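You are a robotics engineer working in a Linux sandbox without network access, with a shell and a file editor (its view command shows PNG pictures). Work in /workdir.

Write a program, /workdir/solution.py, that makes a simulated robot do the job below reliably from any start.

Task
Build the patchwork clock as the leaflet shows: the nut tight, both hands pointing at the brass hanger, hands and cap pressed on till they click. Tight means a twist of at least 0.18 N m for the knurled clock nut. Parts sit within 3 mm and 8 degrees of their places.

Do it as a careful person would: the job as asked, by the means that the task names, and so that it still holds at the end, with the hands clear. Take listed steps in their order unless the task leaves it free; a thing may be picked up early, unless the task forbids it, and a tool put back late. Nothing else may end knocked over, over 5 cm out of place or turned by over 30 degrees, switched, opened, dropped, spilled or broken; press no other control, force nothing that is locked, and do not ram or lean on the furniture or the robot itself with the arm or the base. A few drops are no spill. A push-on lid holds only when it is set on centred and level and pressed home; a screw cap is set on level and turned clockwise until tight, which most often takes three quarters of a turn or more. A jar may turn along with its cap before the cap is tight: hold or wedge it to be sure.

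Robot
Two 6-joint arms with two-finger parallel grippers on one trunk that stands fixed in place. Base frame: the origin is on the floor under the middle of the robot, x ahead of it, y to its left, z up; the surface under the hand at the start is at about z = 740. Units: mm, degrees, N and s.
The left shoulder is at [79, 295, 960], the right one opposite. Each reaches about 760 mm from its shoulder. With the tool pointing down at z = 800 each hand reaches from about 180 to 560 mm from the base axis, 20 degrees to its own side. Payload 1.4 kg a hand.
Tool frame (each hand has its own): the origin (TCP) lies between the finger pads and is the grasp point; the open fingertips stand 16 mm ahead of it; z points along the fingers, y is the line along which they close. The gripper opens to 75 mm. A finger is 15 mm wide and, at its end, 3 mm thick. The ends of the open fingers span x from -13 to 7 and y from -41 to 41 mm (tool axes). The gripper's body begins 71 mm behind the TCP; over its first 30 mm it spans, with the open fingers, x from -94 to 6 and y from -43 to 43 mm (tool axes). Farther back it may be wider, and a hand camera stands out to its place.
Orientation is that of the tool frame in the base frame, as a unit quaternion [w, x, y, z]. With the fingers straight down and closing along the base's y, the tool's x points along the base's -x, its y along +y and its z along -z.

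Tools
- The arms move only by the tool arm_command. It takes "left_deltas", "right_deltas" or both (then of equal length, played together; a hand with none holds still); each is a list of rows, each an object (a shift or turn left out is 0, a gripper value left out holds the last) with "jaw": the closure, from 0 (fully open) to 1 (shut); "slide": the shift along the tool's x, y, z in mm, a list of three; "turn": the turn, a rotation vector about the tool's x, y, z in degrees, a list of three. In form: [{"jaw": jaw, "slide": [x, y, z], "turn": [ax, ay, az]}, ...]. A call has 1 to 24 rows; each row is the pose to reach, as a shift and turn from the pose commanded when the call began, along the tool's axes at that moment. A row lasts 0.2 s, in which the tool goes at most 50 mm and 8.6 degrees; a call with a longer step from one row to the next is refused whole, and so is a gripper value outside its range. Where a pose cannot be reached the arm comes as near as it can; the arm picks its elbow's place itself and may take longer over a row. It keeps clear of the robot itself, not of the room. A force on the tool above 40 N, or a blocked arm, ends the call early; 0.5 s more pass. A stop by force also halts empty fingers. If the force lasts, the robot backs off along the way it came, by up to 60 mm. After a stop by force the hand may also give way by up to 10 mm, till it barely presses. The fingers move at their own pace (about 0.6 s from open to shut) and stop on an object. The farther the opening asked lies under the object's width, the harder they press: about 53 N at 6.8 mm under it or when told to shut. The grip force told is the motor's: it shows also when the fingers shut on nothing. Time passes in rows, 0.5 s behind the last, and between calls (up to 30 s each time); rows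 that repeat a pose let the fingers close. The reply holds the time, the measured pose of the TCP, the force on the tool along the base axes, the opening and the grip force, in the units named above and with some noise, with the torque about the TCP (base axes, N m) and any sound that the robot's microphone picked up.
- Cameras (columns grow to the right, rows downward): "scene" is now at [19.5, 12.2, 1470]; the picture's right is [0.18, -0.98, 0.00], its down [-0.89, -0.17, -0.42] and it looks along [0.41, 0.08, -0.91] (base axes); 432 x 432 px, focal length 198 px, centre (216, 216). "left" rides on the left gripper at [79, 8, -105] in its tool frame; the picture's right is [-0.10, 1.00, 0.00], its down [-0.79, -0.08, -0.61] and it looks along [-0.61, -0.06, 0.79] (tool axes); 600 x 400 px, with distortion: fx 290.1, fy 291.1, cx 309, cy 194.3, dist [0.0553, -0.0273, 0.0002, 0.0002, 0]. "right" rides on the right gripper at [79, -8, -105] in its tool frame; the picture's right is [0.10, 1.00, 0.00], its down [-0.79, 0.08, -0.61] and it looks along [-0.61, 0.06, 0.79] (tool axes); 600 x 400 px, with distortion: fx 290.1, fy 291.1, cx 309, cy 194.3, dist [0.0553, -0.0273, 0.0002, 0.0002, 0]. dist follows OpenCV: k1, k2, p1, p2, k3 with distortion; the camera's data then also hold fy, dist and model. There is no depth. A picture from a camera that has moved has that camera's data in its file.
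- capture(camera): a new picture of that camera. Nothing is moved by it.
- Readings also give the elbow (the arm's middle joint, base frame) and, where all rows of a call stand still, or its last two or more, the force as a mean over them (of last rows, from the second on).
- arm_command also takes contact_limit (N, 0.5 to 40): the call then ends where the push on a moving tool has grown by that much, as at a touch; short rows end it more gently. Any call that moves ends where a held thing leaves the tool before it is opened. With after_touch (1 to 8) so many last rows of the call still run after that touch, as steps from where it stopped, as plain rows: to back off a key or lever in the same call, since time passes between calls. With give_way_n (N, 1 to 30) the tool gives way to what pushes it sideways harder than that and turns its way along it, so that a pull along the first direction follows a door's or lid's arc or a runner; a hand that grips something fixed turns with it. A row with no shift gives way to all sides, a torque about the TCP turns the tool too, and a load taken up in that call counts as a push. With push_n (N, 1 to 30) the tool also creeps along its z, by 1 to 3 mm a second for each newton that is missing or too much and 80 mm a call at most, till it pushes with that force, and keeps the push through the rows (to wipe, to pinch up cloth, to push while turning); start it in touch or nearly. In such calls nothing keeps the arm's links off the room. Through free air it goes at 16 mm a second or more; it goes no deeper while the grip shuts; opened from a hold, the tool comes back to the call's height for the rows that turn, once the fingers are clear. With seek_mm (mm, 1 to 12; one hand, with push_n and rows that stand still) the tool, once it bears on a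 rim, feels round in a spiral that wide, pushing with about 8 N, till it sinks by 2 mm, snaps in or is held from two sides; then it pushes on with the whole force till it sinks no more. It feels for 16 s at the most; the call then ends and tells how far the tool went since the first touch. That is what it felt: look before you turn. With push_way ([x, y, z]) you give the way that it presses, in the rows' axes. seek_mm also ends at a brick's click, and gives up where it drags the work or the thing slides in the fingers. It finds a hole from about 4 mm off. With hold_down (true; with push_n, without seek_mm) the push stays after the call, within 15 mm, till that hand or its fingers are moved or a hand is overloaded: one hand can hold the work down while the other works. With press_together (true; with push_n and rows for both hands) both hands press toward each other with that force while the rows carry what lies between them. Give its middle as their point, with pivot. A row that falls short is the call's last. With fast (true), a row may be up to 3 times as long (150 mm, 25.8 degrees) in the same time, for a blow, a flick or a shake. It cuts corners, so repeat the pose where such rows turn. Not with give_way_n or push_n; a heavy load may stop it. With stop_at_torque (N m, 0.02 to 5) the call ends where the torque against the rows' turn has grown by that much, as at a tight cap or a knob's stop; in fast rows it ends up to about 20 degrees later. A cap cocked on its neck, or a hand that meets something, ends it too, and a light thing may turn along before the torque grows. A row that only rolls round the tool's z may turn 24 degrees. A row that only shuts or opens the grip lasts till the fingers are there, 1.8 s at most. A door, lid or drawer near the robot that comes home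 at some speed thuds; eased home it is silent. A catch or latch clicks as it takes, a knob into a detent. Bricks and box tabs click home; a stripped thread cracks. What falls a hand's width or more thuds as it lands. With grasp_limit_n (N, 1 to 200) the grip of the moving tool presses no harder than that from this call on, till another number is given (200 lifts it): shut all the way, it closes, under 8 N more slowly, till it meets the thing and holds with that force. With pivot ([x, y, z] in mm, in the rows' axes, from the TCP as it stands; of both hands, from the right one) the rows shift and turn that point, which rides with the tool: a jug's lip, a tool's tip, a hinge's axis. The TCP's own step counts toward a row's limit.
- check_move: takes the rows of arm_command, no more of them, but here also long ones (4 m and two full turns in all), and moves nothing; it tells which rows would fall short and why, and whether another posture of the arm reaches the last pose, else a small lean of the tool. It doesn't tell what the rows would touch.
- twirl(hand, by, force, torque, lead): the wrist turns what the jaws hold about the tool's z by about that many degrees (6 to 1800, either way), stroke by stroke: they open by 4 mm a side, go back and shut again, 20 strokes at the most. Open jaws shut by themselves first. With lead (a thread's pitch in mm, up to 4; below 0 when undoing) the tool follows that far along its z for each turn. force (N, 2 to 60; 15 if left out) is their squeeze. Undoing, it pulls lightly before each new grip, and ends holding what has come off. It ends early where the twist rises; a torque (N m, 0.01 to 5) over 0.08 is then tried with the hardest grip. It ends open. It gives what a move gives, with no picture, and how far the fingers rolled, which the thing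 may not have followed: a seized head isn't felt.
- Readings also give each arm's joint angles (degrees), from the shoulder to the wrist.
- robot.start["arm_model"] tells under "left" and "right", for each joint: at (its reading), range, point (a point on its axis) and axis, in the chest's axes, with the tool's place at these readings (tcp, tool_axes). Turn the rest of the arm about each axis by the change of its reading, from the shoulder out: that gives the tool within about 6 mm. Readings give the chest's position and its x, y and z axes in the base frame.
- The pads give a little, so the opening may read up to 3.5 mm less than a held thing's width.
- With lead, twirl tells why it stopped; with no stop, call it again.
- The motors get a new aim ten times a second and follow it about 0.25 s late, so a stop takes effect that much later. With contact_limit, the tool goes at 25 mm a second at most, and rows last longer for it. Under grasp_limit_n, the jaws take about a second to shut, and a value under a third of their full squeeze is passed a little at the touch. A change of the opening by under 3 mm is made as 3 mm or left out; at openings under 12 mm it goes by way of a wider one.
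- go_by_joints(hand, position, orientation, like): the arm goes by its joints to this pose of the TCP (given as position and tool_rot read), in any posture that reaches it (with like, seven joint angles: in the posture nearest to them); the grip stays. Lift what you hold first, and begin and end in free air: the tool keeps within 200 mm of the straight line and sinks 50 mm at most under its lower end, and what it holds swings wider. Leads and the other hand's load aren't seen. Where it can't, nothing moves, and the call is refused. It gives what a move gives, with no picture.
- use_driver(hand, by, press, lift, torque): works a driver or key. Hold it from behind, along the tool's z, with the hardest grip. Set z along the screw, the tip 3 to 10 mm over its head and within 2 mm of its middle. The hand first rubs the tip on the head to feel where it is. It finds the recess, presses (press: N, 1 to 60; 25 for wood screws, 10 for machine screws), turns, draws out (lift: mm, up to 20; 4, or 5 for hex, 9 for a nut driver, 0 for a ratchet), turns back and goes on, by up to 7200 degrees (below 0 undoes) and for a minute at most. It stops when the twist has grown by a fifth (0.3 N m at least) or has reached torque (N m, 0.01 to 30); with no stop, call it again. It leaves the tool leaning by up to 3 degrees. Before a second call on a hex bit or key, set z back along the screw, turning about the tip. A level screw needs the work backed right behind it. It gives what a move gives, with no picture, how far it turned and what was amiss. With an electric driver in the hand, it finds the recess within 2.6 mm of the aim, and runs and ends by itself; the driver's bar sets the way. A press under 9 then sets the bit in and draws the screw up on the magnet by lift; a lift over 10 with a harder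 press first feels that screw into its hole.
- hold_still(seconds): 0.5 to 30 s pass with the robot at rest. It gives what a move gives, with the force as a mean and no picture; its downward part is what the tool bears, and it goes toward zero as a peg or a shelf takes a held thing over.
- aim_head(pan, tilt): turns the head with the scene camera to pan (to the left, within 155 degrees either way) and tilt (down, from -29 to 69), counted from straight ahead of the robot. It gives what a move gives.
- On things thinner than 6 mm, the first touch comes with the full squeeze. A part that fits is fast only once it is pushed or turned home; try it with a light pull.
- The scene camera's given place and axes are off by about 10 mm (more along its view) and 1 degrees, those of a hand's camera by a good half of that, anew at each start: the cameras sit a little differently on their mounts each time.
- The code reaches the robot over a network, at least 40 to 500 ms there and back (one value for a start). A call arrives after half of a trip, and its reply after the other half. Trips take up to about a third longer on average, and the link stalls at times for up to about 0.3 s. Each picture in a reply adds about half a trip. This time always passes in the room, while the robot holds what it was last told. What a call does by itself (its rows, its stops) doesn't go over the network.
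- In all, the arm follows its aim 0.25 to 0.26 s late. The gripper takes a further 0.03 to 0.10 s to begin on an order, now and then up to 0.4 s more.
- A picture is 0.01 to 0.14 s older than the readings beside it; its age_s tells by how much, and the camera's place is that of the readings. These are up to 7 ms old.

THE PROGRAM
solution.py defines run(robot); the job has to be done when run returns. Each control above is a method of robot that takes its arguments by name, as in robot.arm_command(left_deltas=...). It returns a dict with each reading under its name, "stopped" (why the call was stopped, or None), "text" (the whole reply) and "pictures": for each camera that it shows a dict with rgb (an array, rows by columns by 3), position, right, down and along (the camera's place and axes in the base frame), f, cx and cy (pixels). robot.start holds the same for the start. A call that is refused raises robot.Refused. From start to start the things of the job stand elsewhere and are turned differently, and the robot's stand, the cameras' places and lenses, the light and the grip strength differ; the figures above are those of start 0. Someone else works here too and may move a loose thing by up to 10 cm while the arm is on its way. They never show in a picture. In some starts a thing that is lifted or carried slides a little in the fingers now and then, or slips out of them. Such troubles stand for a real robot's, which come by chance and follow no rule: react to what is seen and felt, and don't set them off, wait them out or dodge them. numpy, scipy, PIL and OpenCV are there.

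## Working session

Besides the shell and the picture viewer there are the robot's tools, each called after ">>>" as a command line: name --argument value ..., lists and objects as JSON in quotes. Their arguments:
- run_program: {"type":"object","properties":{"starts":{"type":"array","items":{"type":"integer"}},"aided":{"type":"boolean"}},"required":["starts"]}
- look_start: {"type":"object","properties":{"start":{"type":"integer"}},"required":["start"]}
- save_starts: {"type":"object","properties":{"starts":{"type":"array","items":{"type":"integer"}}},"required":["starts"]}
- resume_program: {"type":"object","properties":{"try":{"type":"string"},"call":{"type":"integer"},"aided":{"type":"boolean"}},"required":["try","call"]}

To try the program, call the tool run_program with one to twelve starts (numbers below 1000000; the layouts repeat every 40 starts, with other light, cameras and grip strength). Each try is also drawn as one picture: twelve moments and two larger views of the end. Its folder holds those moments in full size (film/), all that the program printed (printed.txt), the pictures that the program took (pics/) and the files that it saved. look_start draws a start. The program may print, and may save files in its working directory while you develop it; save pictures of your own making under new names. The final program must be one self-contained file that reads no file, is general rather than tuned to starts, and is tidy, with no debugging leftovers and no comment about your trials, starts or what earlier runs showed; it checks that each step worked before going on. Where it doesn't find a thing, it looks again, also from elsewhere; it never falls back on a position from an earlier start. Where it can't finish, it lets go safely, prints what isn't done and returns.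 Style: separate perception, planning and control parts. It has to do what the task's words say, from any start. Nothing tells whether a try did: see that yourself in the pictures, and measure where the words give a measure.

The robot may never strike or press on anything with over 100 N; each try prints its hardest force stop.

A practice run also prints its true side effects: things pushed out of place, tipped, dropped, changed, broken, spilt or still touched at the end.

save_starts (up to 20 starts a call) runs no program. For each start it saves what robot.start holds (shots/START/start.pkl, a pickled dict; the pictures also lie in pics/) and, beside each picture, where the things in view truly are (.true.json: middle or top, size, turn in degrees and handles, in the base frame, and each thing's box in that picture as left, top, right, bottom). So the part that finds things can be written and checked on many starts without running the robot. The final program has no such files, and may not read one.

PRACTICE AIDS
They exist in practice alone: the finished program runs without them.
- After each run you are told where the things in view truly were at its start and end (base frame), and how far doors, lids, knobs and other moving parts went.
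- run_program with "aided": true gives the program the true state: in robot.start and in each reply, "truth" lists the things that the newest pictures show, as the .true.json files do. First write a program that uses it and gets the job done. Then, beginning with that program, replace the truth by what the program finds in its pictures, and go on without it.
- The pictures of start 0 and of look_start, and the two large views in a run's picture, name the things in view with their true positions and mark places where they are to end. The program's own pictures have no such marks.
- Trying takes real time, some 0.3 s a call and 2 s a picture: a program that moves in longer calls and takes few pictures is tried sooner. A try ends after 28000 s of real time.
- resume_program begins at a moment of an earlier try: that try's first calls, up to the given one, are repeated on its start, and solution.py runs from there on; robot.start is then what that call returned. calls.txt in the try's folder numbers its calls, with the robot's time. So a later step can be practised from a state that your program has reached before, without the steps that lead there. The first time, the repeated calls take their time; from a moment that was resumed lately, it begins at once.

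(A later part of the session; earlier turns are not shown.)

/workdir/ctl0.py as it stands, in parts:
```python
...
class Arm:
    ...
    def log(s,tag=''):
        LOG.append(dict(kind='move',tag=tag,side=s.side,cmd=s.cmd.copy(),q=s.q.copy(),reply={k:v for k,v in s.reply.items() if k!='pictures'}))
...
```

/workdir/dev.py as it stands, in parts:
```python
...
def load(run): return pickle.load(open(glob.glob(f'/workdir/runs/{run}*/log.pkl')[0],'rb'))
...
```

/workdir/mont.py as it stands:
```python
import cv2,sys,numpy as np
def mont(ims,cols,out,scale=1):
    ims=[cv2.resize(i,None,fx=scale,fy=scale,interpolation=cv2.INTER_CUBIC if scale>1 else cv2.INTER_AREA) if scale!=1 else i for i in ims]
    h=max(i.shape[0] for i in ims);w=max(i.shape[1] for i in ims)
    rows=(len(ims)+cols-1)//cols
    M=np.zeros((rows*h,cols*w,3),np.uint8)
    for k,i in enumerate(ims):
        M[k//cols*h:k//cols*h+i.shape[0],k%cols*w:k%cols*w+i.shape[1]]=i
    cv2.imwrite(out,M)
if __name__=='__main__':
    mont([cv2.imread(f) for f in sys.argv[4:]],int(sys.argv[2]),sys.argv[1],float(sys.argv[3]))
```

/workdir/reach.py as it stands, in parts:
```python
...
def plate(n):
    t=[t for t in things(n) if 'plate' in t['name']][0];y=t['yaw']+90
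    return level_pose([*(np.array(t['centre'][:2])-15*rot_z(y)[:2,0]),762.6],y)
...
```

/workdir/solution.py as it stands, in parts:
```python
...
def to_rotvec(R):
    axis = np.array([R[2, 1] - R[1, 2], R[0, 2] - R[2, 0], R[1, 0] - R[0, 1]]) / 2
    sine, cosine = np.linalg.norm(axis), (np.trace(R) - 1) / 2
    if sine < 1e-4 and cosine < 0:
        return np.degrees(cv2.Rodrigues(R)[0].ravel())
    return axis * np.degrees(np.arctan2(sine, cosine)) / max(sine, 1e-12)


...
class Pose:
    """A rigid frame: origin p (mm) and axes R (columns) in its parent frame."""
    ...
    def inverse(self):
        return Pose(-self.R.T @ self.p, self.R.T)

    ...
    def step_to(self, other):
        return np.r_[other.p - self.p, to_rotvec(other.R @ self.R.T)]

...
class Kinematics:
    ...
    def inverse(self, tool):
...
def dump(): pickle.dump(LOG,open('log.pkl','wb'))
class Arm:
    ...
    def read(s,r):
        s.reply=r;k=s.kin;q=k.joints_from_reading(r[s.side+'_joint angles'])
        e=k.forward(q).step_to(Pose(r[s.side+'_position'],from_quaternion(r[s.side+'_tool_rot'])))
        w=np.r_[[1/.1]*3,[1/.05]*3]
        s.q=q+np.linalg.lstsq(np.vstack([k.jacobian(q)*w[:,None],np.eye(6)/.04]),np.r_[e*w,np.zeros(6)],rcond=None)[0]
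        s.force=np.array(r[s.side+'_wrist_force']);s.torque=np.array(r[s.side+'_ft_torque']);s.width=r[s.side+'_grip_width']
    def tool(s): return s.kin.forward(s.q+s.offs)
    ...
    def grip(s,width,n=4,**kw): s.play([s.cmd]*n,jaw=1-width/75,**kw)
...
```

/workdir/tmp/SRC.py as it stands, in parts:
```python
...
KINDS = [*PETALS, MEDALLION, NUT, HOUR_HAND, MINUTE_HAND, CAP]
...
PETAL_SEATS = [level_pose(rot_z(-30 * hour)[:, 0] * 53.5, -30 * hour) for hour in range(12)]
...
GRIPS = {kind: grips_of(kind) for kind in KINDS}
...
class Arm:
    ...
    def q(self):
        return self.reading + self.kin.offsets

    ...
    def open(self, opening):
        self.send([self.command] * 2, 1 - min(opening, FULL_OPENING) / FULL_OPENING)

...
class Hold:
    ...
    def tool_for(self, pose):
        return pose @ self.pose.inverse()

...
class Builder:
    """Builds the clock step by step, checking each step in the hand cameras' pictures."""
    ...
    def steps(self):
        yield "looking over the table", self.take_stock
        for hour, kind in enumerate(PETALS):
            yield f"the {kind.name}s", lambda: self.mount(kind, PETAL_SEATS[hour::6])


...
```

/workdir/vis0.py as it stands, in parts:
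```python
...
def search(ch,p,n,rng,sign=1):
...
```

```bash
cd /workdir && cat src/f_task.py dev.py t7.py reach.py
```

```text
# ======================================================================== the job


class Hold:
    """A part in the fingers: its pose on the tool, and how surely its height there is known."""

    def __init__(self, arm, part, grip, pose, height_spread):
        self.arm, self.part, self.kind, self.grip = arm, part, part.kind, grip
        self.pose = self.expected = pose
        self.height_spread, self.width, self.agreement = height_spread, arm.opening, 0.0

    @property
    def where(self):
        return self.arm.tool @ self.pose

    def tool_for(self, pose):
        return pose @ self.pose.inverse()

    def fit(self, view, start, spread, reaches):
        start = view.tool @ start
        closing, up = view.tool.R[:, 1], start.R[:, 2]
        axes = nearest_rotation(np.column_stack([np.cross(closing, up), closing, up]))
        return fit_part(view, self.kind, start, spread, (), reaches, axes)

    def measure(self, view):
        """Refits the part in the fingers, allowing for its having slid."""
        spin = 0.1 if self.kind.is_round else 4
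        fit = self.fit(view, self.expected, [1.5, 0.6, self.height_spread, 0.7, 1.5, spin], (4, 3, 2))
        if fit.agreement < max(0.8 * self.agreement, 0.5):
            starts = [Pose([x, 0, z]) @ self.pose for x in (-5, 0, 5) for z in (0, 5)]
            slid = max((self.fit(view, start, [4, 0.6, 3, 2, 8, 2 * spin], (9, 5, 3, 2)) for start in starts),
                       key=lambda f: f.agreement)
            if slid.agreement > fit.agreement + 0.1:
                fit, self.expected, self.height_spread = slid, view.tool.inverse() @ slid.pose, 1.5
        if fit.agreement < 0.35:
            raise Trouble(f"the {self.kind.name} does not show in the fingers")
        self.pose, self.agreement = view.tool.inverse() @ fit.pose, max(fit.agreement, 0.9 * self.agreement)


class Builder:
    """Builds the clock step by step, checking each step in the hand cameras' pictures."""

    def __init__(self, robot):
        self.arms = [Arm(robot, side) for side in ("left", "right")]
        self.scene = Scene()
        self.hold = None

    # ---------------------------------------------------------------- moving about

    def travel(self, arm, tool, opening=None):
        load = [filled(self.hold.pose(s), 3) for s in self.hold.kind.solids] if self.hold else []
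        if not arm.in_step:
            arm.get_in_step()
        jaw = None if opening is None else 1 - opening / FULL_OPENING
        arm.follow(air_path(self.scene, arm, tool, load), jaw=jaw)

    def park(self, arm):
        home = Pose([250, -380 * arm.kin.sign, 930], TOOL_DOWN)
        if np.linalg.norm(arm.tool.p - home.p) > 25:
            self.travel(arm, home, FULL_OPENING)

    def use(self, arm):
        for other in self.arms:
            if other is not arm:
                self.park(other)

    # ---------------------------------------------------------------- finding things

    def look_at(self, arm, target, distance):
        poses = view_poses(self.scene, arm, np.array(target, float), distance, 860)
        if not poses:
            return None
        self.use(arm)
        self.travel(arm, poses[0][0], FULL_OPENING)
        return arm.look()

    def sweep(self, arm, shift=0.0):
        """Pictures of this arm's half of the table."""
        targets = [(x, 420) for x in (220, 350, 490, 660)] + [(x, 120) for x in (660, 490, 350, 220)]
        views = [self.look_at(arm, [x + shift, -arm.kin.sign * (y + shift), TABLE_HEIGHT], max(340, x - 200))
                 for x, y in targets]
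        return [view for view in views if view]

    def take_stock(self):
        """Looks over the table, calibrates both arms on the plate and lists the parts."""
        scene, views = self.scene, {}
        for arm in self.arms:
            views[arm] = self.sweep(arm)
            arm.white = np.median([table_colour(view.raw) for view in views[arm]], axis=0)
            arm.mount = fit_fingers(views[arm][:3], arm.mount)
            views[arm] = [View(v.picture, v.reading, v.tool, arm.mount, v.opening, arm.white) for v in views[arm]]
        found = [find_plate(view, [450, 0], 320) for arm in self.arms for view in views[arm]]
        if not any(found):
            raise Trouble("the plate is nowhere to be seen")
        scene.plate = max(filter(None, found), key=lambda fit: fit.points).pose
        for arm in self.arms[::-1]:
            self.use(arm)
            poses = [pose for distance in (260, 330, 420, 500)
                     for pose in view_poses(scene, arm, scene.level_plate.p, distance, 870)[:25]]
            for tool, _ in varied(poses, 6):
                self.travel(arm, tool)
                views[arm].append(arm.look())
        self.calibrate(views)
        self.list_parts([view for arm in self.arms for view in views[arm]], KINDS)
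        scene.spread = np.float32([part.pose.p[:2] for part in scene.loose] + list(scene.plate(PLATE_DISC)[:, :2]))

    def calibrate(self, views):
        scene, sightings = self.scene, []
        for arm in self.arms:
            for view in views[arm]:
                fit = find_plate(view, scene.plate.p, 60)
                if fit and fit.agreement > 0.6 and fit.visible > 0.5:
                    hours = round(wrap(scene.plate.yaw - fit.pose.yaw) / 30)
                    fit.pose = fit.pose @ level_pose([0, 0, 0], 30 * hours)
                    sightings.append((arm, view, fit))
        offsets, plate = calibrate(self.arms, sightings, scene.plate)
        hanger = sum(hanger_votes(view, fit.pose) for _, view, fit in sightings).argmax()
        scene.plate = plate @ Pose(R=PETAL_SEATS[hanger].R)
        for arm, found in zip(self.arms, offsets):
            arm.kin.offsets = found
            for view in views[arm]:
                view.place(arm.kin.forward(view.reading + found), arm.mount)

    def list_parts(self, views, kinds):
        """Adds the likeliest sightings of these kinds to the loose parts, as many as are missing."""
        scene = self.scene
        for kind, pose in gather_sightings(views, kinds, scene.level_plate, scene.plate_solids()):
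            have = sum(part.kind is kind for part in scene.loose) + sum(built is kind for built, _ in scene.built)
            if have < kind.count and all(flat_distance(pose.p, part.pose.p) > 20 for part in scene.loose):
                scene.loose.append(Part(kind, pose))

    def sight_part(self, arm, part):
        """Finds a part from the pose in which the arm hovers over it."""
        view, known = arm.look(), part.pose
        fits = find_parts(view, part.kind, TABLE_HEIGHT, lambda p: flat_distance(p, known.p) < 130)
        fits = [fit for fit in fits if all(flat_distance(fit.pose.p, other.pose.p) > 20
                                           for other in self.scene.loose if other is not part)]
        if not fits:
            self.scene.loose.remove(part)
            raise Trouble(f"the {part.kind.name} is no longer there")
        pose = min(fits, key=lambda fit: flat_distance(fit.pose.p, known.p)).pose
        part.pose = level_pose([*pose.p[:2], TABLE_HEIGHT], known.yaw if part.kind.is_round else pose.yaw)
        if flat_distance(pose.p, known.p) > 15 or abs(wrap(part.pose.yaw - known.yaw)) > 8:
            raise Trouble(f"the {part.kind.name} has moved")
        return Pose(pose.p, part.pose.R)

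    def sight_plate(self, view, near=False):
        """Refits the plate as this arm sees it now."""
        scene = self.scene
        others = self.hold.kind.at(view.tool @ self.hold.pose) if self.hold else []
        if near:
            fit = fit_plate(view, scene.plate, [2, 2, 1.5, 0.3, 0.3, 0.5], scene.built, others, (5, 3, 2))
        else:
            fit = fit_plate(view, scene.level_plate, [5, 5, 4, 0.5, 0.5, 1.5], scene.built, others, (10, 5, 3, 2))
        if fit.agreement < 0.5 or fit.points < 40:
            raise Trouble("the plate is not where it was")
        scene.plate = fit.pose

    def observe(self, near=True):
        """One picture for both the held part and the plate."""
        view = self.hold.arm.look()
        self.hold.measure(view)
        self.sight_plate(view, near)
        return view

    # ---------------------------------------------------------------- taking up and setting down

    def pick(self, part, stance):
        arm, grip, kind = stance.arm, stance.grip, part.kind
        on_part = part.pose.inverse() @ stance.tool
        self.use(arm)
        self.travel(arm, stance.tool.raised(HOVER), grip.opening)
        pose = self.sight_part(arm, part)
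        arm.line((pose @ on_part).raised(kind.height + 4), 7)
        fit = fit_part(arm.look(), kind, pose, [3, 3, 2, 0.3, 0.3, 0.1 if kind.is_round else 3], (), (8, 4, 2))
        if fit.agreement < 0.45:
            raise Trouble(f"the {kind.name} has moved")
        pose = fit.pose
        tool = pose @ on_part
        arm.line(tool.raised(3), 3)
        arm.aim(FINGERTIP, tool(FINGERTIP), 0.7, None if kind.is_round else bearing(tool.R[:, 1]))
        arm.sink(FINGERTIP, tool(FINGERTIP)[2] + (0.3 if kind.is_petal else -5))
        while kind.is_petal and arm.tool(FINGERTIP)[2] > tool(FINGERTIP)[2] + 1:
            arm.sink(FINGERTIP, tool(FINGERTIP)[2] + 0.5)
        arm.squeeze(20 if kind.is_petal or kind is MEDALLION else 200)
        if not grip.span - (5 if grip.exact else 22) < arm.opening < grip.span + (2 if grip.exact else 12):
            raise Trouble(f"the fingers missed the {kind.name}")
        held = arm.tool.inverse() @ pose
        if not kind.is_petal:
            tips = min(arm.tool(finger)[:, 2].min() for finger in finger_points(PAD_OUTLINE, arm.opening))
            held = arm.tool.inverse() @ Pose([*pose.p[:2], tips], pose.R)
        held.p[1] = on_part.inverse().p[1]
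        self.scene.loose.remove(part)
        self.hold = Hold(arm, part, grip, held, 1.0 if kind.is_petal else 0.25)
        self.hold.measure(arm.look())
        self.hold.expected = self.hold.pose
        arm.rise(24, 1)

    def release(self, gap=8.0):
        hold, self.hold = self.hold, None
        hold.arm.relax()
        hold.arm.open(hold.width + gap)
        hold.arm.rise(HOVER)

    def set_down(self, pose):
        hold, arm = self.hold, self.hold.arm
        self.travel(arm, hold.tool_for(pose.raised(24)))
        hold.measure(arm.look())
        arm.line(hold.tool_for(pose.raised(3)))
        arm.sink(hold.pose.p, TABLE_HEIGHT - 5)
        hold.part.pose = level_pose([*hold.where.p[:2], TABLE_HEIGHT], hold.where.yaw)
        self.scene.loose.append(hold.part)
        self.release(12)

    # ---------------------------------------------------------------- fitting parts

    def enter(self, seat, point, tolerance, depth, tries):
        """Lands a point of the held part on its place in the seat, until it sinks in by the depth."""
        hold, arm, scene = self.hold, self.hold.arm, self.scene
        for attempt in range(tries):
            offset = tolerance * 1.6 * np.sqrt(attempt // 2) * rot_z(137.5 * attempt)[:, 0]
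            for _ in range(5):
                self.observe()
                goal = (scene.plate @ seat).shifted(offset)
                tool = hold.tool_for(goal)
                gap = hold.where(point)[2] - goal(point)[2]
                if not 0.6 < gap < 5 or flat_distance(hold.where(point), goal(point)) > 6:
                    arm.line(tool.raised(2.8), 2)
                turn = None if hold.kind.is_round else bearing(tool.R[:, 1])
                if arm.aim(hold.pose(point), goal(point), tolerance, turn) < 1.5 * tolerance and gap > 0.6:
                    break
            mouth = goal(point)[2]
            for beyond in (2.5, 2.5):
                arm.sink(hold.pose(point), mouth - beyond)
                if hold.where(point)[2] < mouth - depth:
                    return
            arm.rise(4)
        raise Trouble(f"the {hold.kind.name} does not go in")

    def fit_petal(self, seat, stance):
        hold, arm, scene = self.hold, self.hold.arm, self.scene
        held_seat = scene.level_plate.inverse() @ stance.pose
        self.travel(arm, hold.tool_for(stance.pose.raised(HOVER - 10)))
        self.observe(near=False)
        slot = np.array([-6.8 if held_seat.tilt > 1 else 3.7, 0, 0])
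        mouth = held_seat.raised(RIB_HEIGHT - held_seat(slot)[2])
        neighbours = [other for kind, other in scene.built if flat_distance(other.p, seat.p) < 30]
        if neighbours:
            aside = sum(seat.p - other.p for other in neighbours) / 22 + 2 * seat.R[:, 0]
            for height in (10, 3):
                pose = scene.plate @ mouth.shifted(aside).raised(height)
                arm.line(hold.tool_for(pose), 5 if height > 5 else 1.5)
                if height > 5:
                    self.observe()
                    pose = scene.plate @ mouth.shifted(aside)
                    arm.aim(hold.pose.p, [*pose.p[:2], hold.where.p[2]], 0.5, bearing(hold.tool_for(pose).R[:, 1]))
        else:
            arm.line(hold.tool_for(scene.plate @ mouth.raised(3)))
        self.enter(mouth, slot, 0.25, 1.3, 6)
        arm.line(arm.tool.raised(-(scene.plate.inverse() @ hold.where)(slot)[2] - 2), 1.5, 1)
        self.release(6)
        view = arm.look()
        scene.built.append((hold.kind, seat))
        self.sight_plate(view, near=True)
        if not self.is_seated(view, hold.kind, seat):
            scene.built.pop()
            raise Trouble(f"the {hold.kind.name} does not sit on its rib")

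    def is_seated(self, view, kind, seat):
        scene = self.scene
        pose = scene.plate @ seat
        nearer = [solid for other, place in scene.built for solid in other.at(scene.plate @ place)
                  if np.linalg.norm(scene.plate(place.p) - view.camera.p) < np.linalg.norm(pose.p - view.camera.p) - 1]
        fit = fit_part(view, kind, pose, [1.5, 1.5, 3, 4, 4, 3], nearer, (8, 4, 2))
        off = pose.inverse() @ fit.pose
        return fit.agreement > 0.5 and np.linalg.norm(off.p) < 2.2 and off.tilt < 4

    def mount(self, kind, seats):
        """Brings parts of a kind to their seats, trying again where something goes wrong."""
        scene = self.scene
        for _ in range(6 * len(seats)):
            free = [seat for seat in seats if all(seat is not taken for _, taken in scene.built)]
            if not free:
                return
            plan = plan_carry(scene, self.arms, [part for part in scene.loose if part.kind is kind], free)
            self.pick(plan.part, plan.start)
            if plan.seat is None:
                self.set_down(plan.end.pose)
            else:
                self.fit_petal(plan.seat, plan.end)
        raise Trouble(f"the {kind.name} is not in place")

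    def steps(self):
        yield "looking over the table", self.take_stock
        for hour, kind in enumerate(PETALS):
            yield f"the {kind.name}s", lambda: self.mount(kind, PETAL_SEATS[hour::6])


def run(robot):
    builder = Builder(robot)
    for name, step in builder.steps():
        step()
import glob,pickle,json,sys
_src=''.join(open(f).read() for f in sorted(glob.glob('/workdir/src/*.py')))
exec(compile(_src,'SRC','exec'))
open('/workdir/tmp/SRC.py','w').write(_src)
from mont import mont
np.set_printoptions(precision=2,suppress=True,linewidth=200)
def load(run): return pickle.load(open(glob.glob(f'/workdir/runs/{run}*/log.pkl')[0],'rb'))
def draw(view,items,scale=3):
    im=cv2.resize(np.ascontiguousarray(view.raw[...,::-1]),None,fx=scale,fy=scale,interpolation=cv2.INTER_CUBIC)
    for solids,pose,col in items:
        for s in solids:
            u=(view.project(pose(s))+.5)*scale-.5
            cv2.polylines(im,[cv2.convexHull(np.round(np.clip(u,-9000,9000)*8).astype(np.int32))],True,col,1,cv2.LINE_AA,3)
    return im
def crop(im,view,p,w,h,scale=3):
    u=(view.project(p)*scale).astype(int);x=int(np.clip(u[0]-w//2,0,im.shape[1]-w));y=int(np.clip(u[1]-h//2,0,im.shape[0]-h));return im[y:y+h,x:x+w]
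from dev import *
import time
from reach import things,plate
class R: pass
def mkb(n):
    r=R();r.start=pickle.load(open(f'shots/{n}/start.pkl','rb'));b=Builder(r);return b
def fill(b,n):
    b.scene.plate=plate(n);KN={k.name:k for k in KINDS}
    for t in things(n):
        nm=t['name'].replace(' fabric','').replace('centre ','').replace('knurled clock ','').replace('short ','').replace('long ','')
        if nm in KN:
            k=KN[nm];p=level_pose([*t['centre'][:2],740],t['yaw']+90)
            if k.is_hand: p=p@Pose([-(k.radius-9)/2,0,0])
            b.scene.loose.append(Part(k,p))
    sc=b.scene;sc.spread=np.float32([part.pose.p[:2] for part in sc.loose] + list(sc.plate(PLATE_DISC)[:, :2]))
if __name__=='__main__':
  b=mkb(7);cov=np.zeros((100,200))
  for arm in b.arms:
    targets = [(x, 420) for x in (220, 350, 490, 660)] + [(x, 120) for x in (660, 490, 350, 220)]
    for x,y in targets:
        P=view_poses(b.scene,arm,np.array([x,-arm.kin.sign*y,740.]),max(340,x-200),860)
        print(arm.side,x,y,len(P),P and P[0][0].p,P and P[0][1])
        if P:
            v=View(b.arms[0].robot.start['pictures']['left'],P[0][1],P[0][0],arm.mount,75,arm.white)
            X=np.stack(np.meshgrid(np.arange(900,100,-8),np.arange(800,-800,-8),[740.],indexing='ij'),-1)[:,:,0];uv=v.project(X)
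            cov+=v.inside(uv,15)&~v.covered(v.hidden(grow=15),uv)&(np.linalg.norm(X-v.camera.p,axis=2)<520)
  for i in range(0,100,5): print(900-8*i,''.join(str(int(min(c,9))) for c in cov[i,::4]))
  for n in range(20):
    b=mkb(n);fill(b,n);out=[];t=time.time()
    for h,k in enumerate(PETALS):
        seats=PETAL_SEATS[h::6]
        for it in range(6):
            if not seats: break
            p=plan_carry(b.scene,b.arms,[q for q in b.scene.loose if q.kind is k],seats)
            if p is None: out.append('FAIL%s'%k.colour);break
            if p.seat is None: p.part.pose=p.end.pose;out.append('(%s%d)'%(p.start.arm.side[0],p.start.grip.lean))
            else:
                b.scene.loose.remove(p.part);b.scene.built.append((k,p.seat));seats=[s for s in seats if s is not p.seat];out.append('%s%d%s'%(p.end.arm.side[0],p.end.grip.lean,'!%d'%round(p.end.pose.tilt) if p.end.pose.tilt>1 else ''))
    print(n,' '.join(out),'%.0fs'%(time.time()-t))
from dev import *
K={s:Kinematics(s) for s in ('left','right')}
def things(n):
    T=[]
    for f in glob.glob(f'shots/{n}/pics/*.true.json'):
        for t in json.load(open(f))['things']:
            if not any(t['name']==u['name'] and t['centre']==u['centre'] for u in T): T.append(t)
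    return T
def plate(n):
    t=[t for t in things(n) if 'plate' in t['name']][0];y=t['yaw']+90
    return level_pose([*(np.array(t['centre'][:2])-15*rot_z(y)[:2,0]),762.6],y)
def ok(k,T):
    for h in (0,25):
        q=k.inverse(T.raised(h))
        if k.margin(q)<4 or q[2]<-58: return False
    return True
def best(P,tilts,xt=(0,)):
    out=None
    for x in xt:
      for s,k in K.items():
        for t in tilts:
            for a in (0,180):
                if ok(k,P@Pose([0,0,3.5],rot_z(90+a)@rot_y(t)@rot_x(x))@Pose([0,0,16],TOOL_DOWN)): return (s[0],t,x)
    return None
if __name__=='__main__':
  tl=[0,10,-10,20,-20,30,-30]
  for n in range(20):
    P=plate(n);r=[flat_distance(P.p,k.base) for k in K.values()]
    row=[]
    for d in (0,40):
        b=K['left'].base if r[0]<r[1] else K['right'].base
        u=(b-P.p)*[1,1,0];Q=P.shifted(u/np.linalg.norm(u)*d)
        B=[best(Q@Pose(rot_z(30*h)@[53,0,0],rot_z(30*h)),tl,(0,3,-3,6,-6,9,-9,12,-12)) for h in range(12)]
        row.append([('X' if b is None else abs(b[2])) for b in B if b is None or b[2]])
    far=max(min(flat_distance(t['centre'],k.base) for k in K.values()) for t in things(n))
    un=[(t['name'][:6],t['centre'][:2],best(level_pose([*t['centre'][:2],740],t['yaw']+90),tl,(0,3,-3,6,-6,9,-9,12,-12))) for t in things(n) if 'petal' in t['name'] and best(level_pose([*t['centre'][:2],740],t['yaw']+90),tl) is None]
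    print(n,P.p[:2].round(),round(P.yaw),np.round(r),row,round(far),un)
```

View /workdir/start0/pics/000_scene.png

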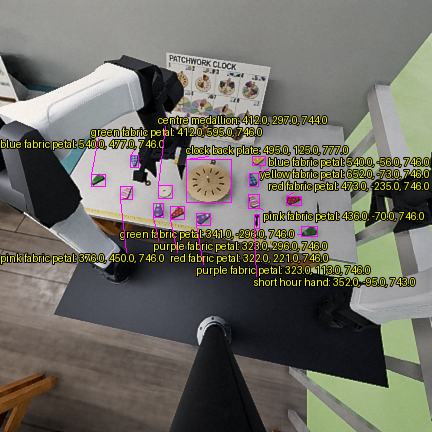

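```bash
cd /workdir && ls runs/009_start7 runs/009_start7/pics | head -40; head -12 runs/009_start7/calls.txt | cut -c1-200; cat probe.py; cat mont.py; python -c "
import pickle
L=pickle.load(open('runs/008_start7/log.pkl','rb'));print(type(L),len(L));x=L[3];print(type(x), x.keys() if isinstance(x,dict) else [type(i) for i in x])
r=x if isinstance(x,dict) else [i for i in x if isinstance(i,dict)][-1]
print(r.get('text'))
"
```

```text
runs/009_start7:
calls.txt
film
film.png
log.pkl
pics
printed.txt
solution.py

runs/009_start7/pics:
000_left.json
000_left.png
000_right.json
000_right.png
000_scene.json
000_scene.png
1 1.1 s go_by_joints
2 3.8 s hold_still
3 6.1 s arm_command
4 7.3 s hold_still
5 8.5 s hold_still
6 11.2 s hold_still
7 13.5 s arm_command
8 14.7 s hold_still
9 15.9 s hold_still
10 18.6 s hold_still
11 20.9 s arm_command
12 22.1 s hold_still
def run_(robot):
    L=Arm(robot,'left',[0]*6)
    L.sync(L.solve(Pose([380,300,900],rot_y(-15)@TOOL_DOWN)));L.read(robot.hold_still(seconds=2))
    for j,sp in ((1,1.5),(2,2),(3,1),(3,4),(4,1),(4,4),(5,2),(5,7)):
        for sg in (-1,1):
            e=np.eye(6)[j]*sg*sp;c=L.cmd.copy()
            L.play([c+e*(i+1) for i in range(8)]);R=[(L.reply['clock'],L.q[j])]
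            for t in (.5,.5,2): L.read(robot.hold_still(seconds=t));R.append((L.reply['clock'],L.q[j]))
            R=np.array(R);print(j,sg*sp,R[:,0]-R[0,0],(L.cmd[j]-R[:,1])*sg)
import cv2,sys,numpy as np
def mont(ims,cols,out,scale=1):
    ims=[cv2.resize(i,None,fx=scale,fy=scale,interpolation=cv2.INTER_CUBIC if scale>1 else cv2.INTER_AREA) if scale!=1 else i for i in ims]
    h=max(i.shape[0] for i in ims);w=max(i.shape[1] for i in ims)
    rows=(len(ims)+cols-1)//cols
    M=np.zeros((rows*h,cols*w,3),np.uint8)
    for k,i in enumerate(ims):
        M[k//cols*h:k//cols*h+i.shape[0],k%cols*w:k%cols*w+i.shape[1]]=i
    cv2.imwrite(out,M)
if __name__=='__main__':
    mont([cv2.imread(f) for f in sys.argv[4:]],int(sys.argv[2]),sys.argv[1],float(sys.argv[3]))
<class 'list'> 58
<class 'dict'> dict_keys(['kind', 'tag', 'side', 'cmd', 'q', 'reply'])
None
```

```bash
cd /workdir && cat > harness.py <<'EOF'


# ======================================================================== DEV HARNESS
import pickle, io, base64, time, functools, traceback, re, os, zlib
np.set_printoptions(precision=2, suppress=True, linewidth=220)
LOGF = None
def log(*a):
    global LOGF
    if LOGF is None: LOGF = open('log.txt', 'w')
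    print(f'[{SPY.n} {SPY.clock:.0f}s]', *a, file=LOGF); LOGF.flush()
class Spy:
    def __init__(s, robot, n=0):
        s.robot, s.start, s.Refused, s.n, s.pics, s.clock = robot, robot.start, robot.Refused, n, 0, 0
        s.f = open('replies.pkl', 'wb'); s.keep(('start', {}, robot.start)); s.last = robot.start
    def keep(s, item):
        name, kw, r = item
        r = dict(r); r['pictures'] = {c: {**p, 'rgb': cv2.imencode('.png', p['rgb'], [cv2.IMWRITE_PNG_COMPRESSION, 1])[1]} for c, p in r.get('pictures', {}).items()}
        pickle.dump((s.n, name, kw, r), s.f); s.f.flush()
    def __getattr__(s, name):
        f = getattr(s.robot, name)
        def call(**kw):
            try: r = f(**kw)
            except s.Refused as e:
                log('REFUSED', name, e); raise
            s.n += 1; s.clock = r.get('clock', s.clock); s.keep((name, kw, r)); s.last = r
            if r.get('truth'): s.truth = r['truth']
            extra = [l for l in r['text'].splitlines() if not re.match(r'^(clock|left_|right_|chest|head pan|pictures?\b)', l.strip()) and l.strip()]
            if name != 'capture' and (extra or r['stopped']): log('  TEXT', name, r['stopped'], ' | '.join(extra)[:400])
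            return r
        return call
def _shared():
    d = {}
    for i, k in enumerate(KINDS):
        d['K%d' % i] = k
        for j, g in enumerate(GRIPS[k]): d['G%d_%d' % (i, j)] = g
    for i, s in enumerate(PETAL_SEATS): d['S%d' % i] = s
    for k, s in globals().get('SEATS', {}).items():
        for j, t in enumerate(s):
            if not k.is_petal: d['T%s%d' % (k.name, j)] = t
    return d
def dump_state(b):
    ids = {id(v): k for k, v in _shared().items()}; ids[id(SPY)] = 'robot'
    for k, v in globals().items():
        if isinstance(v, type) and v.__module__ == Pose.__module__: ids[id(v)] = 'C' + k
    class P(pickle.Pickler):
        def persistent_id(s, o): return ids.get(id(o))
    f = io.BytesIO(); P(f, 2).dump(b); return f.getvalue()
def load_state(data, robot=None):
    d = _shared(); d['robot'] = robot
    class U(pickle.Unpickler):
        def persistent_load(s, k): return globals()[k[1:]] if k[0] == 'C' else d[k]
    return U(io.BytesIO(data)).load()
def checkpoint(b, tag=''):
    open('state_%d.pkl' % SPY.n, 'wb').write(dump_state(b)); log('CHECKPOINT', SPY.n, tag)
def wrap_(owner, name, before=None, after=None):
    g = globals(); f = g.get(name) if owner is None else getattr(g.get(owner), name, None)
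    if f is None: return
    @functools.wraps(f)
    def w(*a, **k):
        c = before(*a, **k) if before else None
        try: r = f(*a, **k)
        except Trouble as e:
            if not getattr(e, 'told', 0): e.told = 1; log('TROUBLE in', name, e)
            raise
        if after: after(r, c, *a, **k)
        return r
    if owner is None: g[name] = w
    else: setattr(g[owner], name, w)
def pz(p): return f'{p.p} rv{to_rotvec(p.R)}'
def fz(f): return f'ag {f.agreement:.2f} n {f.points} vis {f.visible:.2f}'
def install():
    for line in HOOKS: line()
HOOKS = []
EOF
cat > hooks.py <<'EOF'
def hooks():
    def rel(b): return b.scene.plate.inverse() @ b.hold.where
    def on_seat(b):
        r = rel(b)
        if b.hold.kind.is_petal: r = min(PETAL_SEATS, key=lambda s: np.linalg.norm(s.p - r.p)).inverse() @ r
        return pz(r)
    wrap_('Builder', 'take_stock', None, lambda r, c, b: (log('offsets', [a.kin.offsets for a in b.arms], 'plate', b.scene.plate.p, b.scene.plate.yaw), [log(' part', p.kind.name, p.pose.p, round(p.pose.yaw)) for p in b.scene.loose]))
    wrap_(None, 'plan_carry', lambda *a, **k: (checkpoint(B, 'plan ' + (a[2][0].kind.name if a[2] else '-')), time.process_time())[1],
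          lambda r, c, *a, **k: log('PLAN', r and (r.part.kind.name, r.start.arm.side, 'lean', r.start.grip.lean, 'exact', r.start.grip.exact, 'from', r.part.pose.p, 'to', r.end.pose.p, 'seat' if r.seat else 'RELAY', 'q', r.start.q.round(), r.end.q.round()), '%.1fs' % (time.process_time() - c)))
    wrap_('Builder', 'sight_part', lambda b, arm, part: part.pose, lambda r, c, b, arm, part: log(' sight', c.step_to(r)))
    wrap_('Hold', 'measure', None, lambda r, c, h, v, *a, **k: log('  hold', pz(h.tool_for(Pose()).inverse().inverse() @ h.grip.tool.inverse()), 'ag %.2f' % h.agreement, 'w', h.arm.opening))
    wrap_('Builder', 'sight_plate', lambda b, *a, **k: b.scene.plate, lambda r, c, b, *a, **k: log('  plate', c.step_to(b.scene.plate)))
    wrap_('Builder', 'observe', None, lambda r, c, b, *a, **k: log(' on seat', on_seat(b)))
    wrap_('Arm', 'nudge', lambda a, ch, *x, **k: a.reading.copy(), lambda r, c, a, ch, *x, **k: log('   nudge', ch, 'got', a.reading - c, 'F', a.force))
    wrap_('Arm', 'line', None, lambda r, c, a, goal, *x, **k: log('   line miss', goal.step_to(a.tool), 'F', a.force))
    wrap_('Arm', 'sink', None, lambda r, c, a, p, h, *x, **k: log('  sink left %.2f' % (a.tool(p)[2] - h), B.hold and on_seat(B)))
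    wrap_('Arm', 'squeeze', None, lambda r, c, a, f: log(' squeeze', a.opening))
    wrap_('Builder', 'travel', None, lambda r, c, b, a, goal, *x, **k: log('  travel miss', a.side, goal.step_to(a.tool)))
    for n in ('pick', 'set_down', 'fit_petal', 'enter', 'release', 'fit_medallion', 'fit_nut', 'fit_hand', 'fit_cap', 'recover', 'search'):
        wrap_('Builder', n, lambda b, *a, n=n, **k: (log(n.upper()), n.startswith('fit') and checkpoint(b, n)), None)
    wrap_('Builder', 'is_seated', None, lambda r, c, b, *a, **k: log(' SEATED', r))
    wrap_(None, 'fit_part', None, lambda r, c, v, kind, start, *a, **k: log('    fit', kind.name, fz(r), (start.inverse() @ r.pose).p, to_rotvec(start.R.T @ r.pose.R)))
    wrap_(None, 'fit_plate', None, lambda r, c, *a, **k: log('    fit plate', fz(r)) if B.scene.loose or B.scene.built else None)
HOOKS.append(hooks)
_run = run
def run(robot):
    global SPY, B
    SPY = Spy(robot, STATE_N); install(); t = time.process_time()
    try:
        if STATE:
            B = load_state(zlib.decompress(base64.b64decode(STATE)), SPY)
        else:
            B = Builder(SPY)
        main(B)
    except Exception:
        log(traceback.format_exc()); print(traceback.format_exc()[-700:])
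    try: checkpoint(B, 'end')
    except Exception as e: print('no checkpoint', e)
    print('calls', SPY.n, 'clock', SPY.clock, 'cpu %.0f' % (time.process_time() - t))
EOF
cat > build.py <<'EOF'
#!/usr/bin/env python
"""build.py [main.py] [runs/x/state_N.pkl]  ->  solution.py with the dev harness"""
import sys,glob,base64,zlib,re
src=''.join(open(f).read() for f in sorted(glob.glob('/workdir/src/*.py')))
if sys.argv[1:]==['final']:
    open('/workdir/solution.py','w').write(src);sys.exit()
main=[a for a in sys.argv[1:] if a.endswith('.py')] or ['main_all.py'];st=[a for a in sys.argv[1:] if a.endswith('.pkl')]
state='STATE=None;STATE_N=0\n'
if st: state='STATE=%r;STATE_N=%s\n'%(base64.b64encode(zlib.compress(open(st[0],'rb').read())).decode(),re.search(r'state_(\d+)',st[0])[1])
open('/workdir/solution.py','w').write(src+open('/workdir/harness.py').read()+state+open('/workdir/hooks.py').read()+open(main[0]).read())
EOF
chmod +x build.py
cat > main1.py <<'EOF'
def main(b):
    for i,(name, step) in enumerate(b.steps()):
        if i==0 and STATE: continue
        step()
        if i==1: break
EOF
./build.py main1.py && python -c "import solution"
```

```text
(no output)
```

>>> run_program --starts '[7]' --aided true

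```text
start 7: the program ran to its end; ended at 390 s after 232 calls; force stops 0; side effects: none; picture: runs/010_start7/film.png
truly, at the start (base frame, mm): clock back plate middle [395.0, 75.0, 777.0], turned -90.0 degrees; red fabric petal middle [364.0, 242.0, 746.0], turned 121.0 degrees; yellow fabric petal middle [265.0, 241.0, 746.0], turned 11.0 degrees; green fabric petal middle [308.0, -185.0, 746.0], turned -2.0 degrees; blue fabric petal middle [214.0, 539.0, 746.0], turned -158.0 degrees; purple fabric petal middle [196.0, 109.0, 746.0], turned 51.0 degrees; pink fabric petal middle [557.0, -175.0, 746.0], turned 39.0 degrees; red fabric petal middle [211.0, 321.0, 746.0], turned -95.0 degrees; yellow fabric petal middle [456.0, -434.0, 746.0], turned -57.0 degrees; green fabric petal middle [435.0, 480.0, 746.0], turned 29.0 degrees; blue fabric petal middle [291.0, -73.0, 746.0], turned -45.0 degrees; purple fabric petal middle [575.0, -289.0, 746.0], turned 53.0 degrees; pink fabric petal middle [255.0, 430.0, 746.0], turned -141.0 degrees; centre medallion middle [413.0, 385.0, 744.0], turned -135.0 degrees; knurled clock nut middle [319.0, 345.0, 744.0], turned -4.0 degrees; short hour hand middle [230.0, -236.0, 743.0], turned -57.0 degrees
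truly, at the end (base frame, mm): clock back plate middle [395.0, 75.0, 777.0], turned -90.0 degrees; red fabric petal middle [326.0, 75.0, 770.0], turned 90.0 degrees; yellow fabric petal middle [265.0, 241.0, 746.0], turned 11.0 degrees; green fabric petal middle [308.0, -185.0, 746.0], turned -2.0 degrees; blue fabric petal middle [214.0, 539.0, 746.0], turned -158.0 degrees; purple fabric petal middle [196.0, 109.0, 746.0], turned 51.0 degrees; pink fabric petal middle [557.0, -175.0, 746.0], turned 39.0 degrees; yellow fabric petal middle [456.0, -434.0, 746.0], turned -57.0 degrees; blue fabric petal middle [291.0, -73.0, 746.0], turned -45.0 degrees; purple fabric petal middle [575.0, -289.0, 746.0], turned 53.0 degrees; pink fabric petal middle [255.0, 430.0, 746.0], turned -141.0 degrees; short hour hand middle [230.0, -236.0, 743.0], turned -57.0 degrees; long minute hand middle [311.0, -327.0, 743.0], turned 115.0 degrees; clock shaft cap middle [348.0, -253.0, 745.0], turned 38.0 degrees
ning)
    ~~~~~~~~~~~^^^^^^^^^^^^^^^^^^^^^^^^^^^^^^^^^^^^^^^^^^^^^^
  File "solution.py", line 1571, in w
    try: r = f(*a, **k)
             ~^^^^^^^^^
  File "solution.py", line 1263, in travel
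    arm.follow(air_path(self.scene, arm, tool, load), jaw=jaw)
    ~~~~~~~~~~^^^^^^^^^^^^^^^^^^^^^^^^^^^^^^^^^^^^^^^^^^^^^^^^
  File "solution.py", line 1128, in follow
    self.send(commands, jaw)
    ~~~~~~~~~^^^^^^^^^^^^^^^
  File "solution.py", line 1105, in send
    raise Trouble(f"the {self.side} arm stopped: {reply['stopped']}")
<run_path>.Trouble: the left arm stopped: stopped in row 19 (left hand): the arm was blocked (arm near the robot's body); the commanded pose is now the measured one

calls 232 clock 390.3 cpu 35
```

```bash
cd /workdir && wc runs/010_start7/log.txt && grep -v nudge runs/010_start7/log.txt | cut -c1-190 | sed -n 25,150p
```

```text
  520  8145 46080 runs/010_start7/log.txt
[25 53s]   TEXT arm_command None right joints allow a turn about the tool's z of: [120.0, -120.0]
[25 53s]   travel miss right [ 0.32  1.34 -0.9   0.07  0.15 -0.05]
[27 56s]   TEXT arm_command None right joints allow a turn about the tool's z of: [120.0, -120.0]
[27 56s]   travel miss right [-0.54 -0.5   1.24 -0.06  0.1  -0.05]
[29 60s]   TEXT arm_command None right joints allow a turn about the tool's z of: [120.0, -120.0]
[29 60s]   travel miss right [ 0.68  0.44 -0.7   0.11  0.09 -0.1 ]
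[31 63s]   TEXT arm_command None right joints allow a turn about the tool's z of: [120.0, -120.0]
[31 63s]   travel miss right [-1.46  0.95 -0.62  0.02 -0.04  0.29]
[33 66s]   TEXT arm_command None right joints allow a turn about the tool's z of: [120.0, -120.0]
[33 66s]   travel miss right [-2.13 -0.91 -1.14 -0.11  0.46  0.06]
[35 70s]   TEXT arm_command None right joints allow a turn about the tool's z of: [120.0, -120.0]
[35 70s]   travel miss right [-0.45 -0.84  0.54 -0.05  0.06 -0.06]
[37 80s]   TEXT arm_command None right joints allow a turn about the tool's z of: [240.0, -10.0]
[37 80s]   travel miss right [-2.06 -1.04  2.87  0.27 -0.33 -0.04]
[39 83s]   TEXT arm_command None right joints allow a turn about the tool's z of: [220.0, -20.0]
[39 83s]   travel miss right [ 0.22 -1.48 -2.51 -0.14  0.5  -0.04]
[41 88s]   TEXT arm_command None right joints allow a turn about the tool's z of: [210.0, -40.0]
[41 88s]   travel miss right [-1.49 -0.62  0.48  0.82  0.39 -0.13]
[43 94s]   TEXT arm_command None right joints allow a turn about the tool's z of: [120.0, -120.0]
[44 96s]   TEXT arm_command None right joints allow a turn about the tool's z of: [120.0, -120.0]
[44 96s]   travel miss right [ 0.87 -0.97  2.83  0.21 -0.24 -0.08]
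[46 102s]   TEXT arm_command None right joints allow a turn about the tool's z of: [50.0, -220.0]
[47 103s]   TEXT arm_command None right joints allow a turn about the tool's z of: [50.0, -220.0]
[47 103s]   travel miss right [ 0.47 -0.55  0.84  0.   -0.28 -0.34]
[49 108s]   TEXT arm_command None right joints allow a turn about the tool's z of: [20.0, -220.0]
[49 108s]   travel miss right [ 1.55  0.5  -1.76 -0.23 -0.26 -0.07]
[51 114s]   TEXT arm_command None right joints allow a turn about the tool's z of: [150.0, -100.0]
[52 115s]   TEXT arm_command None right joints allow a turn about the tool's z of: [150.0, -100.0]
[52 115s]   travel miss right [ 1.86 -0.39 -0.89 -0.02 -0.07  0.1 ]
[53 121s]   TEXT arm_command None left joints allow a turn about the tool's z of: [220.0, -20.0]
[54 122s]   TEXT arm_command None left joints allow a turn about the tool's z of: [220.0, -20.0]
[54 122s]   travel miss left [-1.09  0.88 -3.51  0.33  0.71 -0.18]
[56 125s]   TEXT arm_command None left joints allow a turn about the tool's z of: [200.0, -50.0]
[56 125s]   travel miss left [-0.08  0.68 -2.53  0.33  0.45  0.  ]
[58 131s]   TEXT arm_command None left joints allow a turn about the tool's z of: [160.0, -90.0]
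[59 133s]   TEXT arm_command None left joints allow a turn about the tool's z of: [160.0, -90.0]
[59 133s]   travel miss left [ 0.65 -0.21  1.02 -0.12  0.04 -0.03]
[61 137s]   TEXT arm_command None left joints allow a turn about the tool's z of: [120.0, -120.0]
[61 137s]   travel miss left [ 1.1   0.14  2.3  -0.06 -0.24  0.14]
[63 143s]   TEXT arm_command None left joints allow a turn about the tool's z of: [90.0, -170.0]
[63 143s]   travel miss left [-0.5  -1.32  2.65 -0.96 -0.45 -0.2 ]
[65 148s]   TEXT arm_command None left joints allow a turn about the tool's z of: [10.0, -200.0]
[65 148s]   travel miss left [-0.34  1.17 -0.63  0.07 -0.33 -0.03]
[66 148s] offsets [array([-0.25,  0.07, -0.31, -0.93,  2.22,  3.24]), array([ 0.27,  0.61, -0.85, -1.47, -0.38, -0.96])] plate [387.27  79.18 762.6 ] 0.2582481690900927
[66 148s]  part blue petal [298.66 -68.57 740.  ] 45
[66 148s]  part green petal [ 313.73 -182.57  740.  ] 89
[66 148s]  part purple petal [ 583.55 -283.73  740.  ] 144
[66 148s]  part cap [ 352.81 -256.91  740.  ] 0
[66 148s]  part pink petal [ 566.54 -168.34  740.  ] 130
[66 148s]  part yellow petal [268.34 248.69 740.  ] 101
[66 148s]  part purple petal [199.02 112.92 740.  ] 141
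[66 148s]  part red petal [369.14 251.37 740.  ] -149
[66 148s]  part nut [323.62 353.59 740.  ] 0
[66 148s]  part green petal [441.47 488.91 740.  ] 119
[66 148s]  part red petal [214.62 329.2  740.  ] -5
[66 148s]  part minute hand [ 344.73 -315.15  740.  ] -154
[66 148s]  part yellow petal [ 465.55 -435.53  740.  ] 34
[66 148s]  part medallion [418.31 394.2  740.  ] 0
[66 148s]  part hour hand [ 220.39 -248.04  740.  ] 33
[66 148s]  part pink petal [256.75 437.97 740.  ] -51
[66 148s]  part blue petal [215.02 546.77 740.  ] -68
[66 148s] CHECKPOINT 66 plan red petal
[66 148s] PLAN ('red petal', 'left', 'lean', 20, 'exact', True, 'from', array([369.14, 251.37, 740.  ]), 'to', array([333.77,  78.93, 762.6 ]), 'seat', 'q', array([ -6.,  24.,  41.,  13., -1
[66 148s] PICK
[67 176s]   TEXT arm_command None left joints allow a turn about the tool's z of: [70.0, -180.0]
[67 176s]   travel miss left [-0.83  0.6  -0.5   0.17  0.23  0.19]
[68 176s]  sight [ 1.07 -3.77  0.83  0.    0.    0.15]
[69 178s]   TEXT arm_command None left joints allow a turn about the tool's z of: [70.0, -170.0]
[69 178s]    line miss [-1.73  0.98 -0.86  0.08  0.16  0.04] F [0.63 1.32 2.89]
[70 178s]     fit red petal ag 0.95 n 107 vis 1.00 [ 0.13 -0.19 -0.12] [ 0.21  0.05 -0.21]
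[71 181s]   TEXT arm_command None left joints allow a turn about the tool's z of: [70.0, -180.0]
[71 181s]    line miss [-0.85 -0.49  0.37  0.11  0.06  0.08] F [0.31 1.13 3.14]
[72 182s]   TEXT arm_command None left joints allow a turn about the tool's z of: [70.0, -180.0]
[73 184s]   TEXT arm_command None left joints allow a turn about the tool's z of: [70.0, -180.0]
[74 185s]   TEXT arm_command None left joints allow a turn about the tool's z of: [70.0, -180.0]
[75 186s]   TEXT arm_command None left joints allow a turn about the tool's z of: [70.0, -180.0]
[75 186s]   sink left -1.19 None
[76 189s]   TEXT arm_command None left joints allow a turn about the tool's z of: [70.0, -180.0]
[76 189s]  squeeze 58.1
[77 189s]     fit red petal ag 0.94 n 92 vis 0.82 [-0.13 -0.5  -0.21] [0.66 0.32 0.54]
[77 189s]   hold [ 0.14 -0.24 -0.73] rv[-1.09 -0.24 -0.29] ag 0.94 w 58.1
[78 190s]   TEXT arm_command None left joints allow a turn about the tool's z of: [70.0, -170.0]
[79 193s]   TEXT arm_command None left joints allow a turn about the tool's z of: [70.0, -170.0]
[79 193s] FIT_PETAL
[79 193s] CHECKPOINT 79 fit_petal
[80 198s]   TEXT arm_command None left joints allow a turn about the tool's z of: [70.0, -180.0]
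[80 198s]   travel miss left [-0.98 -0.58  0.63  0.01  0.18 -0.05]
[81 198s]     fit red petal ag 0.96 n 93 vis 0.82 [ 0.02  0.23 -0.16] [-0.06  0.24  0.28]
[81 198s]   hold [ 0.11 -0.47 -0.56] rv[-1.02 -0.48 -0.57] ag 0.96 w 58.1
[81 198s]     fit plate ag 0.83 n 341 vis 0.57
[81 198s]   plate [-1.9  -2.4   1.31 -0.26 -0.04 -0.3 ]
[81 198s]  on seat [-0.85 -1.18 31.2 ] rv[-0.34  0.02  0.53]
[82 201s]   TEXT arm_command None left joints allow a turn about the tool's z of: [70.0, -180.0]
[82 201s]    line miss [-0.72  0.48 -0.49  0.28 -0.02  0.08] F [0.54 0.75 2.69]
[82 201s] ENTER
[83 201s]     fit red petal ag 0.95 n 92 vis 0.82 [ 0.06  0.26 -0.12] [-0.21  0.33  0.29]
[83 201s]   hold [ 0.07 -0.49 -0.61] rv[-0.88 -0.56 -0.59] ag 0.95 w 58.1
[83 201s]     fit plate ag 0.83 n 384 vis 0.60
[83 201s]   plate [-0.3   0.22 -0.08  0.03 -0.02 -0.02]
[83 201s]  on seat [ 0.44 -0.33  7.93] rv[-0.39  0.08  0.11]
[84 203s]   TEXT arm_command None left joints allow a turn about the tool's z of: [70.0, -180.0]
[85 204s]   TEXT arm_command None left joints allow a turn about the tool's z of: [60.0, -180.0]
[86 205s]   TEXT arm_command None left joints allow a turn about the tool's z of: [70.0, -170.0]
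[87 206s]   TEXT arm_command None left joints allow a turn about the tool's z of: [70.0, -170.0]
[88 208s]   TEXT arm_command None left joints allow a turn about the tool's z of: [70.0, -170.0]
[89 209s]   TEXT arm_command None left joints allow a turn about the tool's z of: [70.0, -170.0]
[90 209s]     fit red petal ag 0.97 n 94 vis 0.82 [ 0.12  0.4  -0.21] [-0.09  0.33  0.25]
[90 209s]   hold [ 0.02 -0.63 -0.52] rv[-1.   -0.57 -0.54] ag 0.97 w 58.1
[90 209s]     fit plate ag 0.82 n 386 vis 0.59
[90 209s]   plate [0.06 0.49 0.12 0.03 0.02 0.17]
[90 209s]  on seat [-1.02  1.24  7.23] rv[-0.02  0.48 -0.17]
[91 211s]   TEXT arm_command None left joints allow a turn about the tool's z of: [70.0, -170.0]
[92 212s]   TEXT arm_command None left joints allow a turn about the tool's z of: [70.0, -170.0]
[93 214s]   TEXT arm_command None left joints allow a turn about the tool's z of: [70.0, -170.0]
[94 215s]   TEXT arm_command None left joints allow a turn about the tool's z of: [70.0, -180.0]
[95 216s]   TEXT arm_command None left joints allow a turn about the tool's z of: [70.0, -170.0]
[96 217s]   TEXT arm_command None left joints allow a turn about the tool's z of: [70.0, -170.0]
[97 219s]   TEXT arm_command None left joints allow a turn about the tool's z of: [70.0, -170.0]
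[98 219s]     fit red petal ag 0.97 n 94 vis 0.82 [ 0.09  0.37 -0.21] [-0.1   0.32  0.32]
[98 219s]   hold [ 0.05 -0.6  -0.52] rv[-0.99 -0.55 -0.61] ag 0.97 w 58.1
[98 219s]     fit plate ag 0.82 n 384 vis 0.60
[98 219s]   plate [ 0.03  0.1   0.03  0.04 -0.   -0.  ]
[98 219s]  on seat [-0.85  1.23  7.23] rv[-0.08  0.42  0.04]
[99 220s]   TEXT arm_command None left joints allow a turn about the tool's z of: [70.0, -180.0]
[100 222s]   TEXT arm_command None left joints allow a turn about the tool's z of: [70.0, -170.0]
[101 223s]   TEXT arm_command None left joints allow a turn about the tool's z of: [70.0, -180.0]
```

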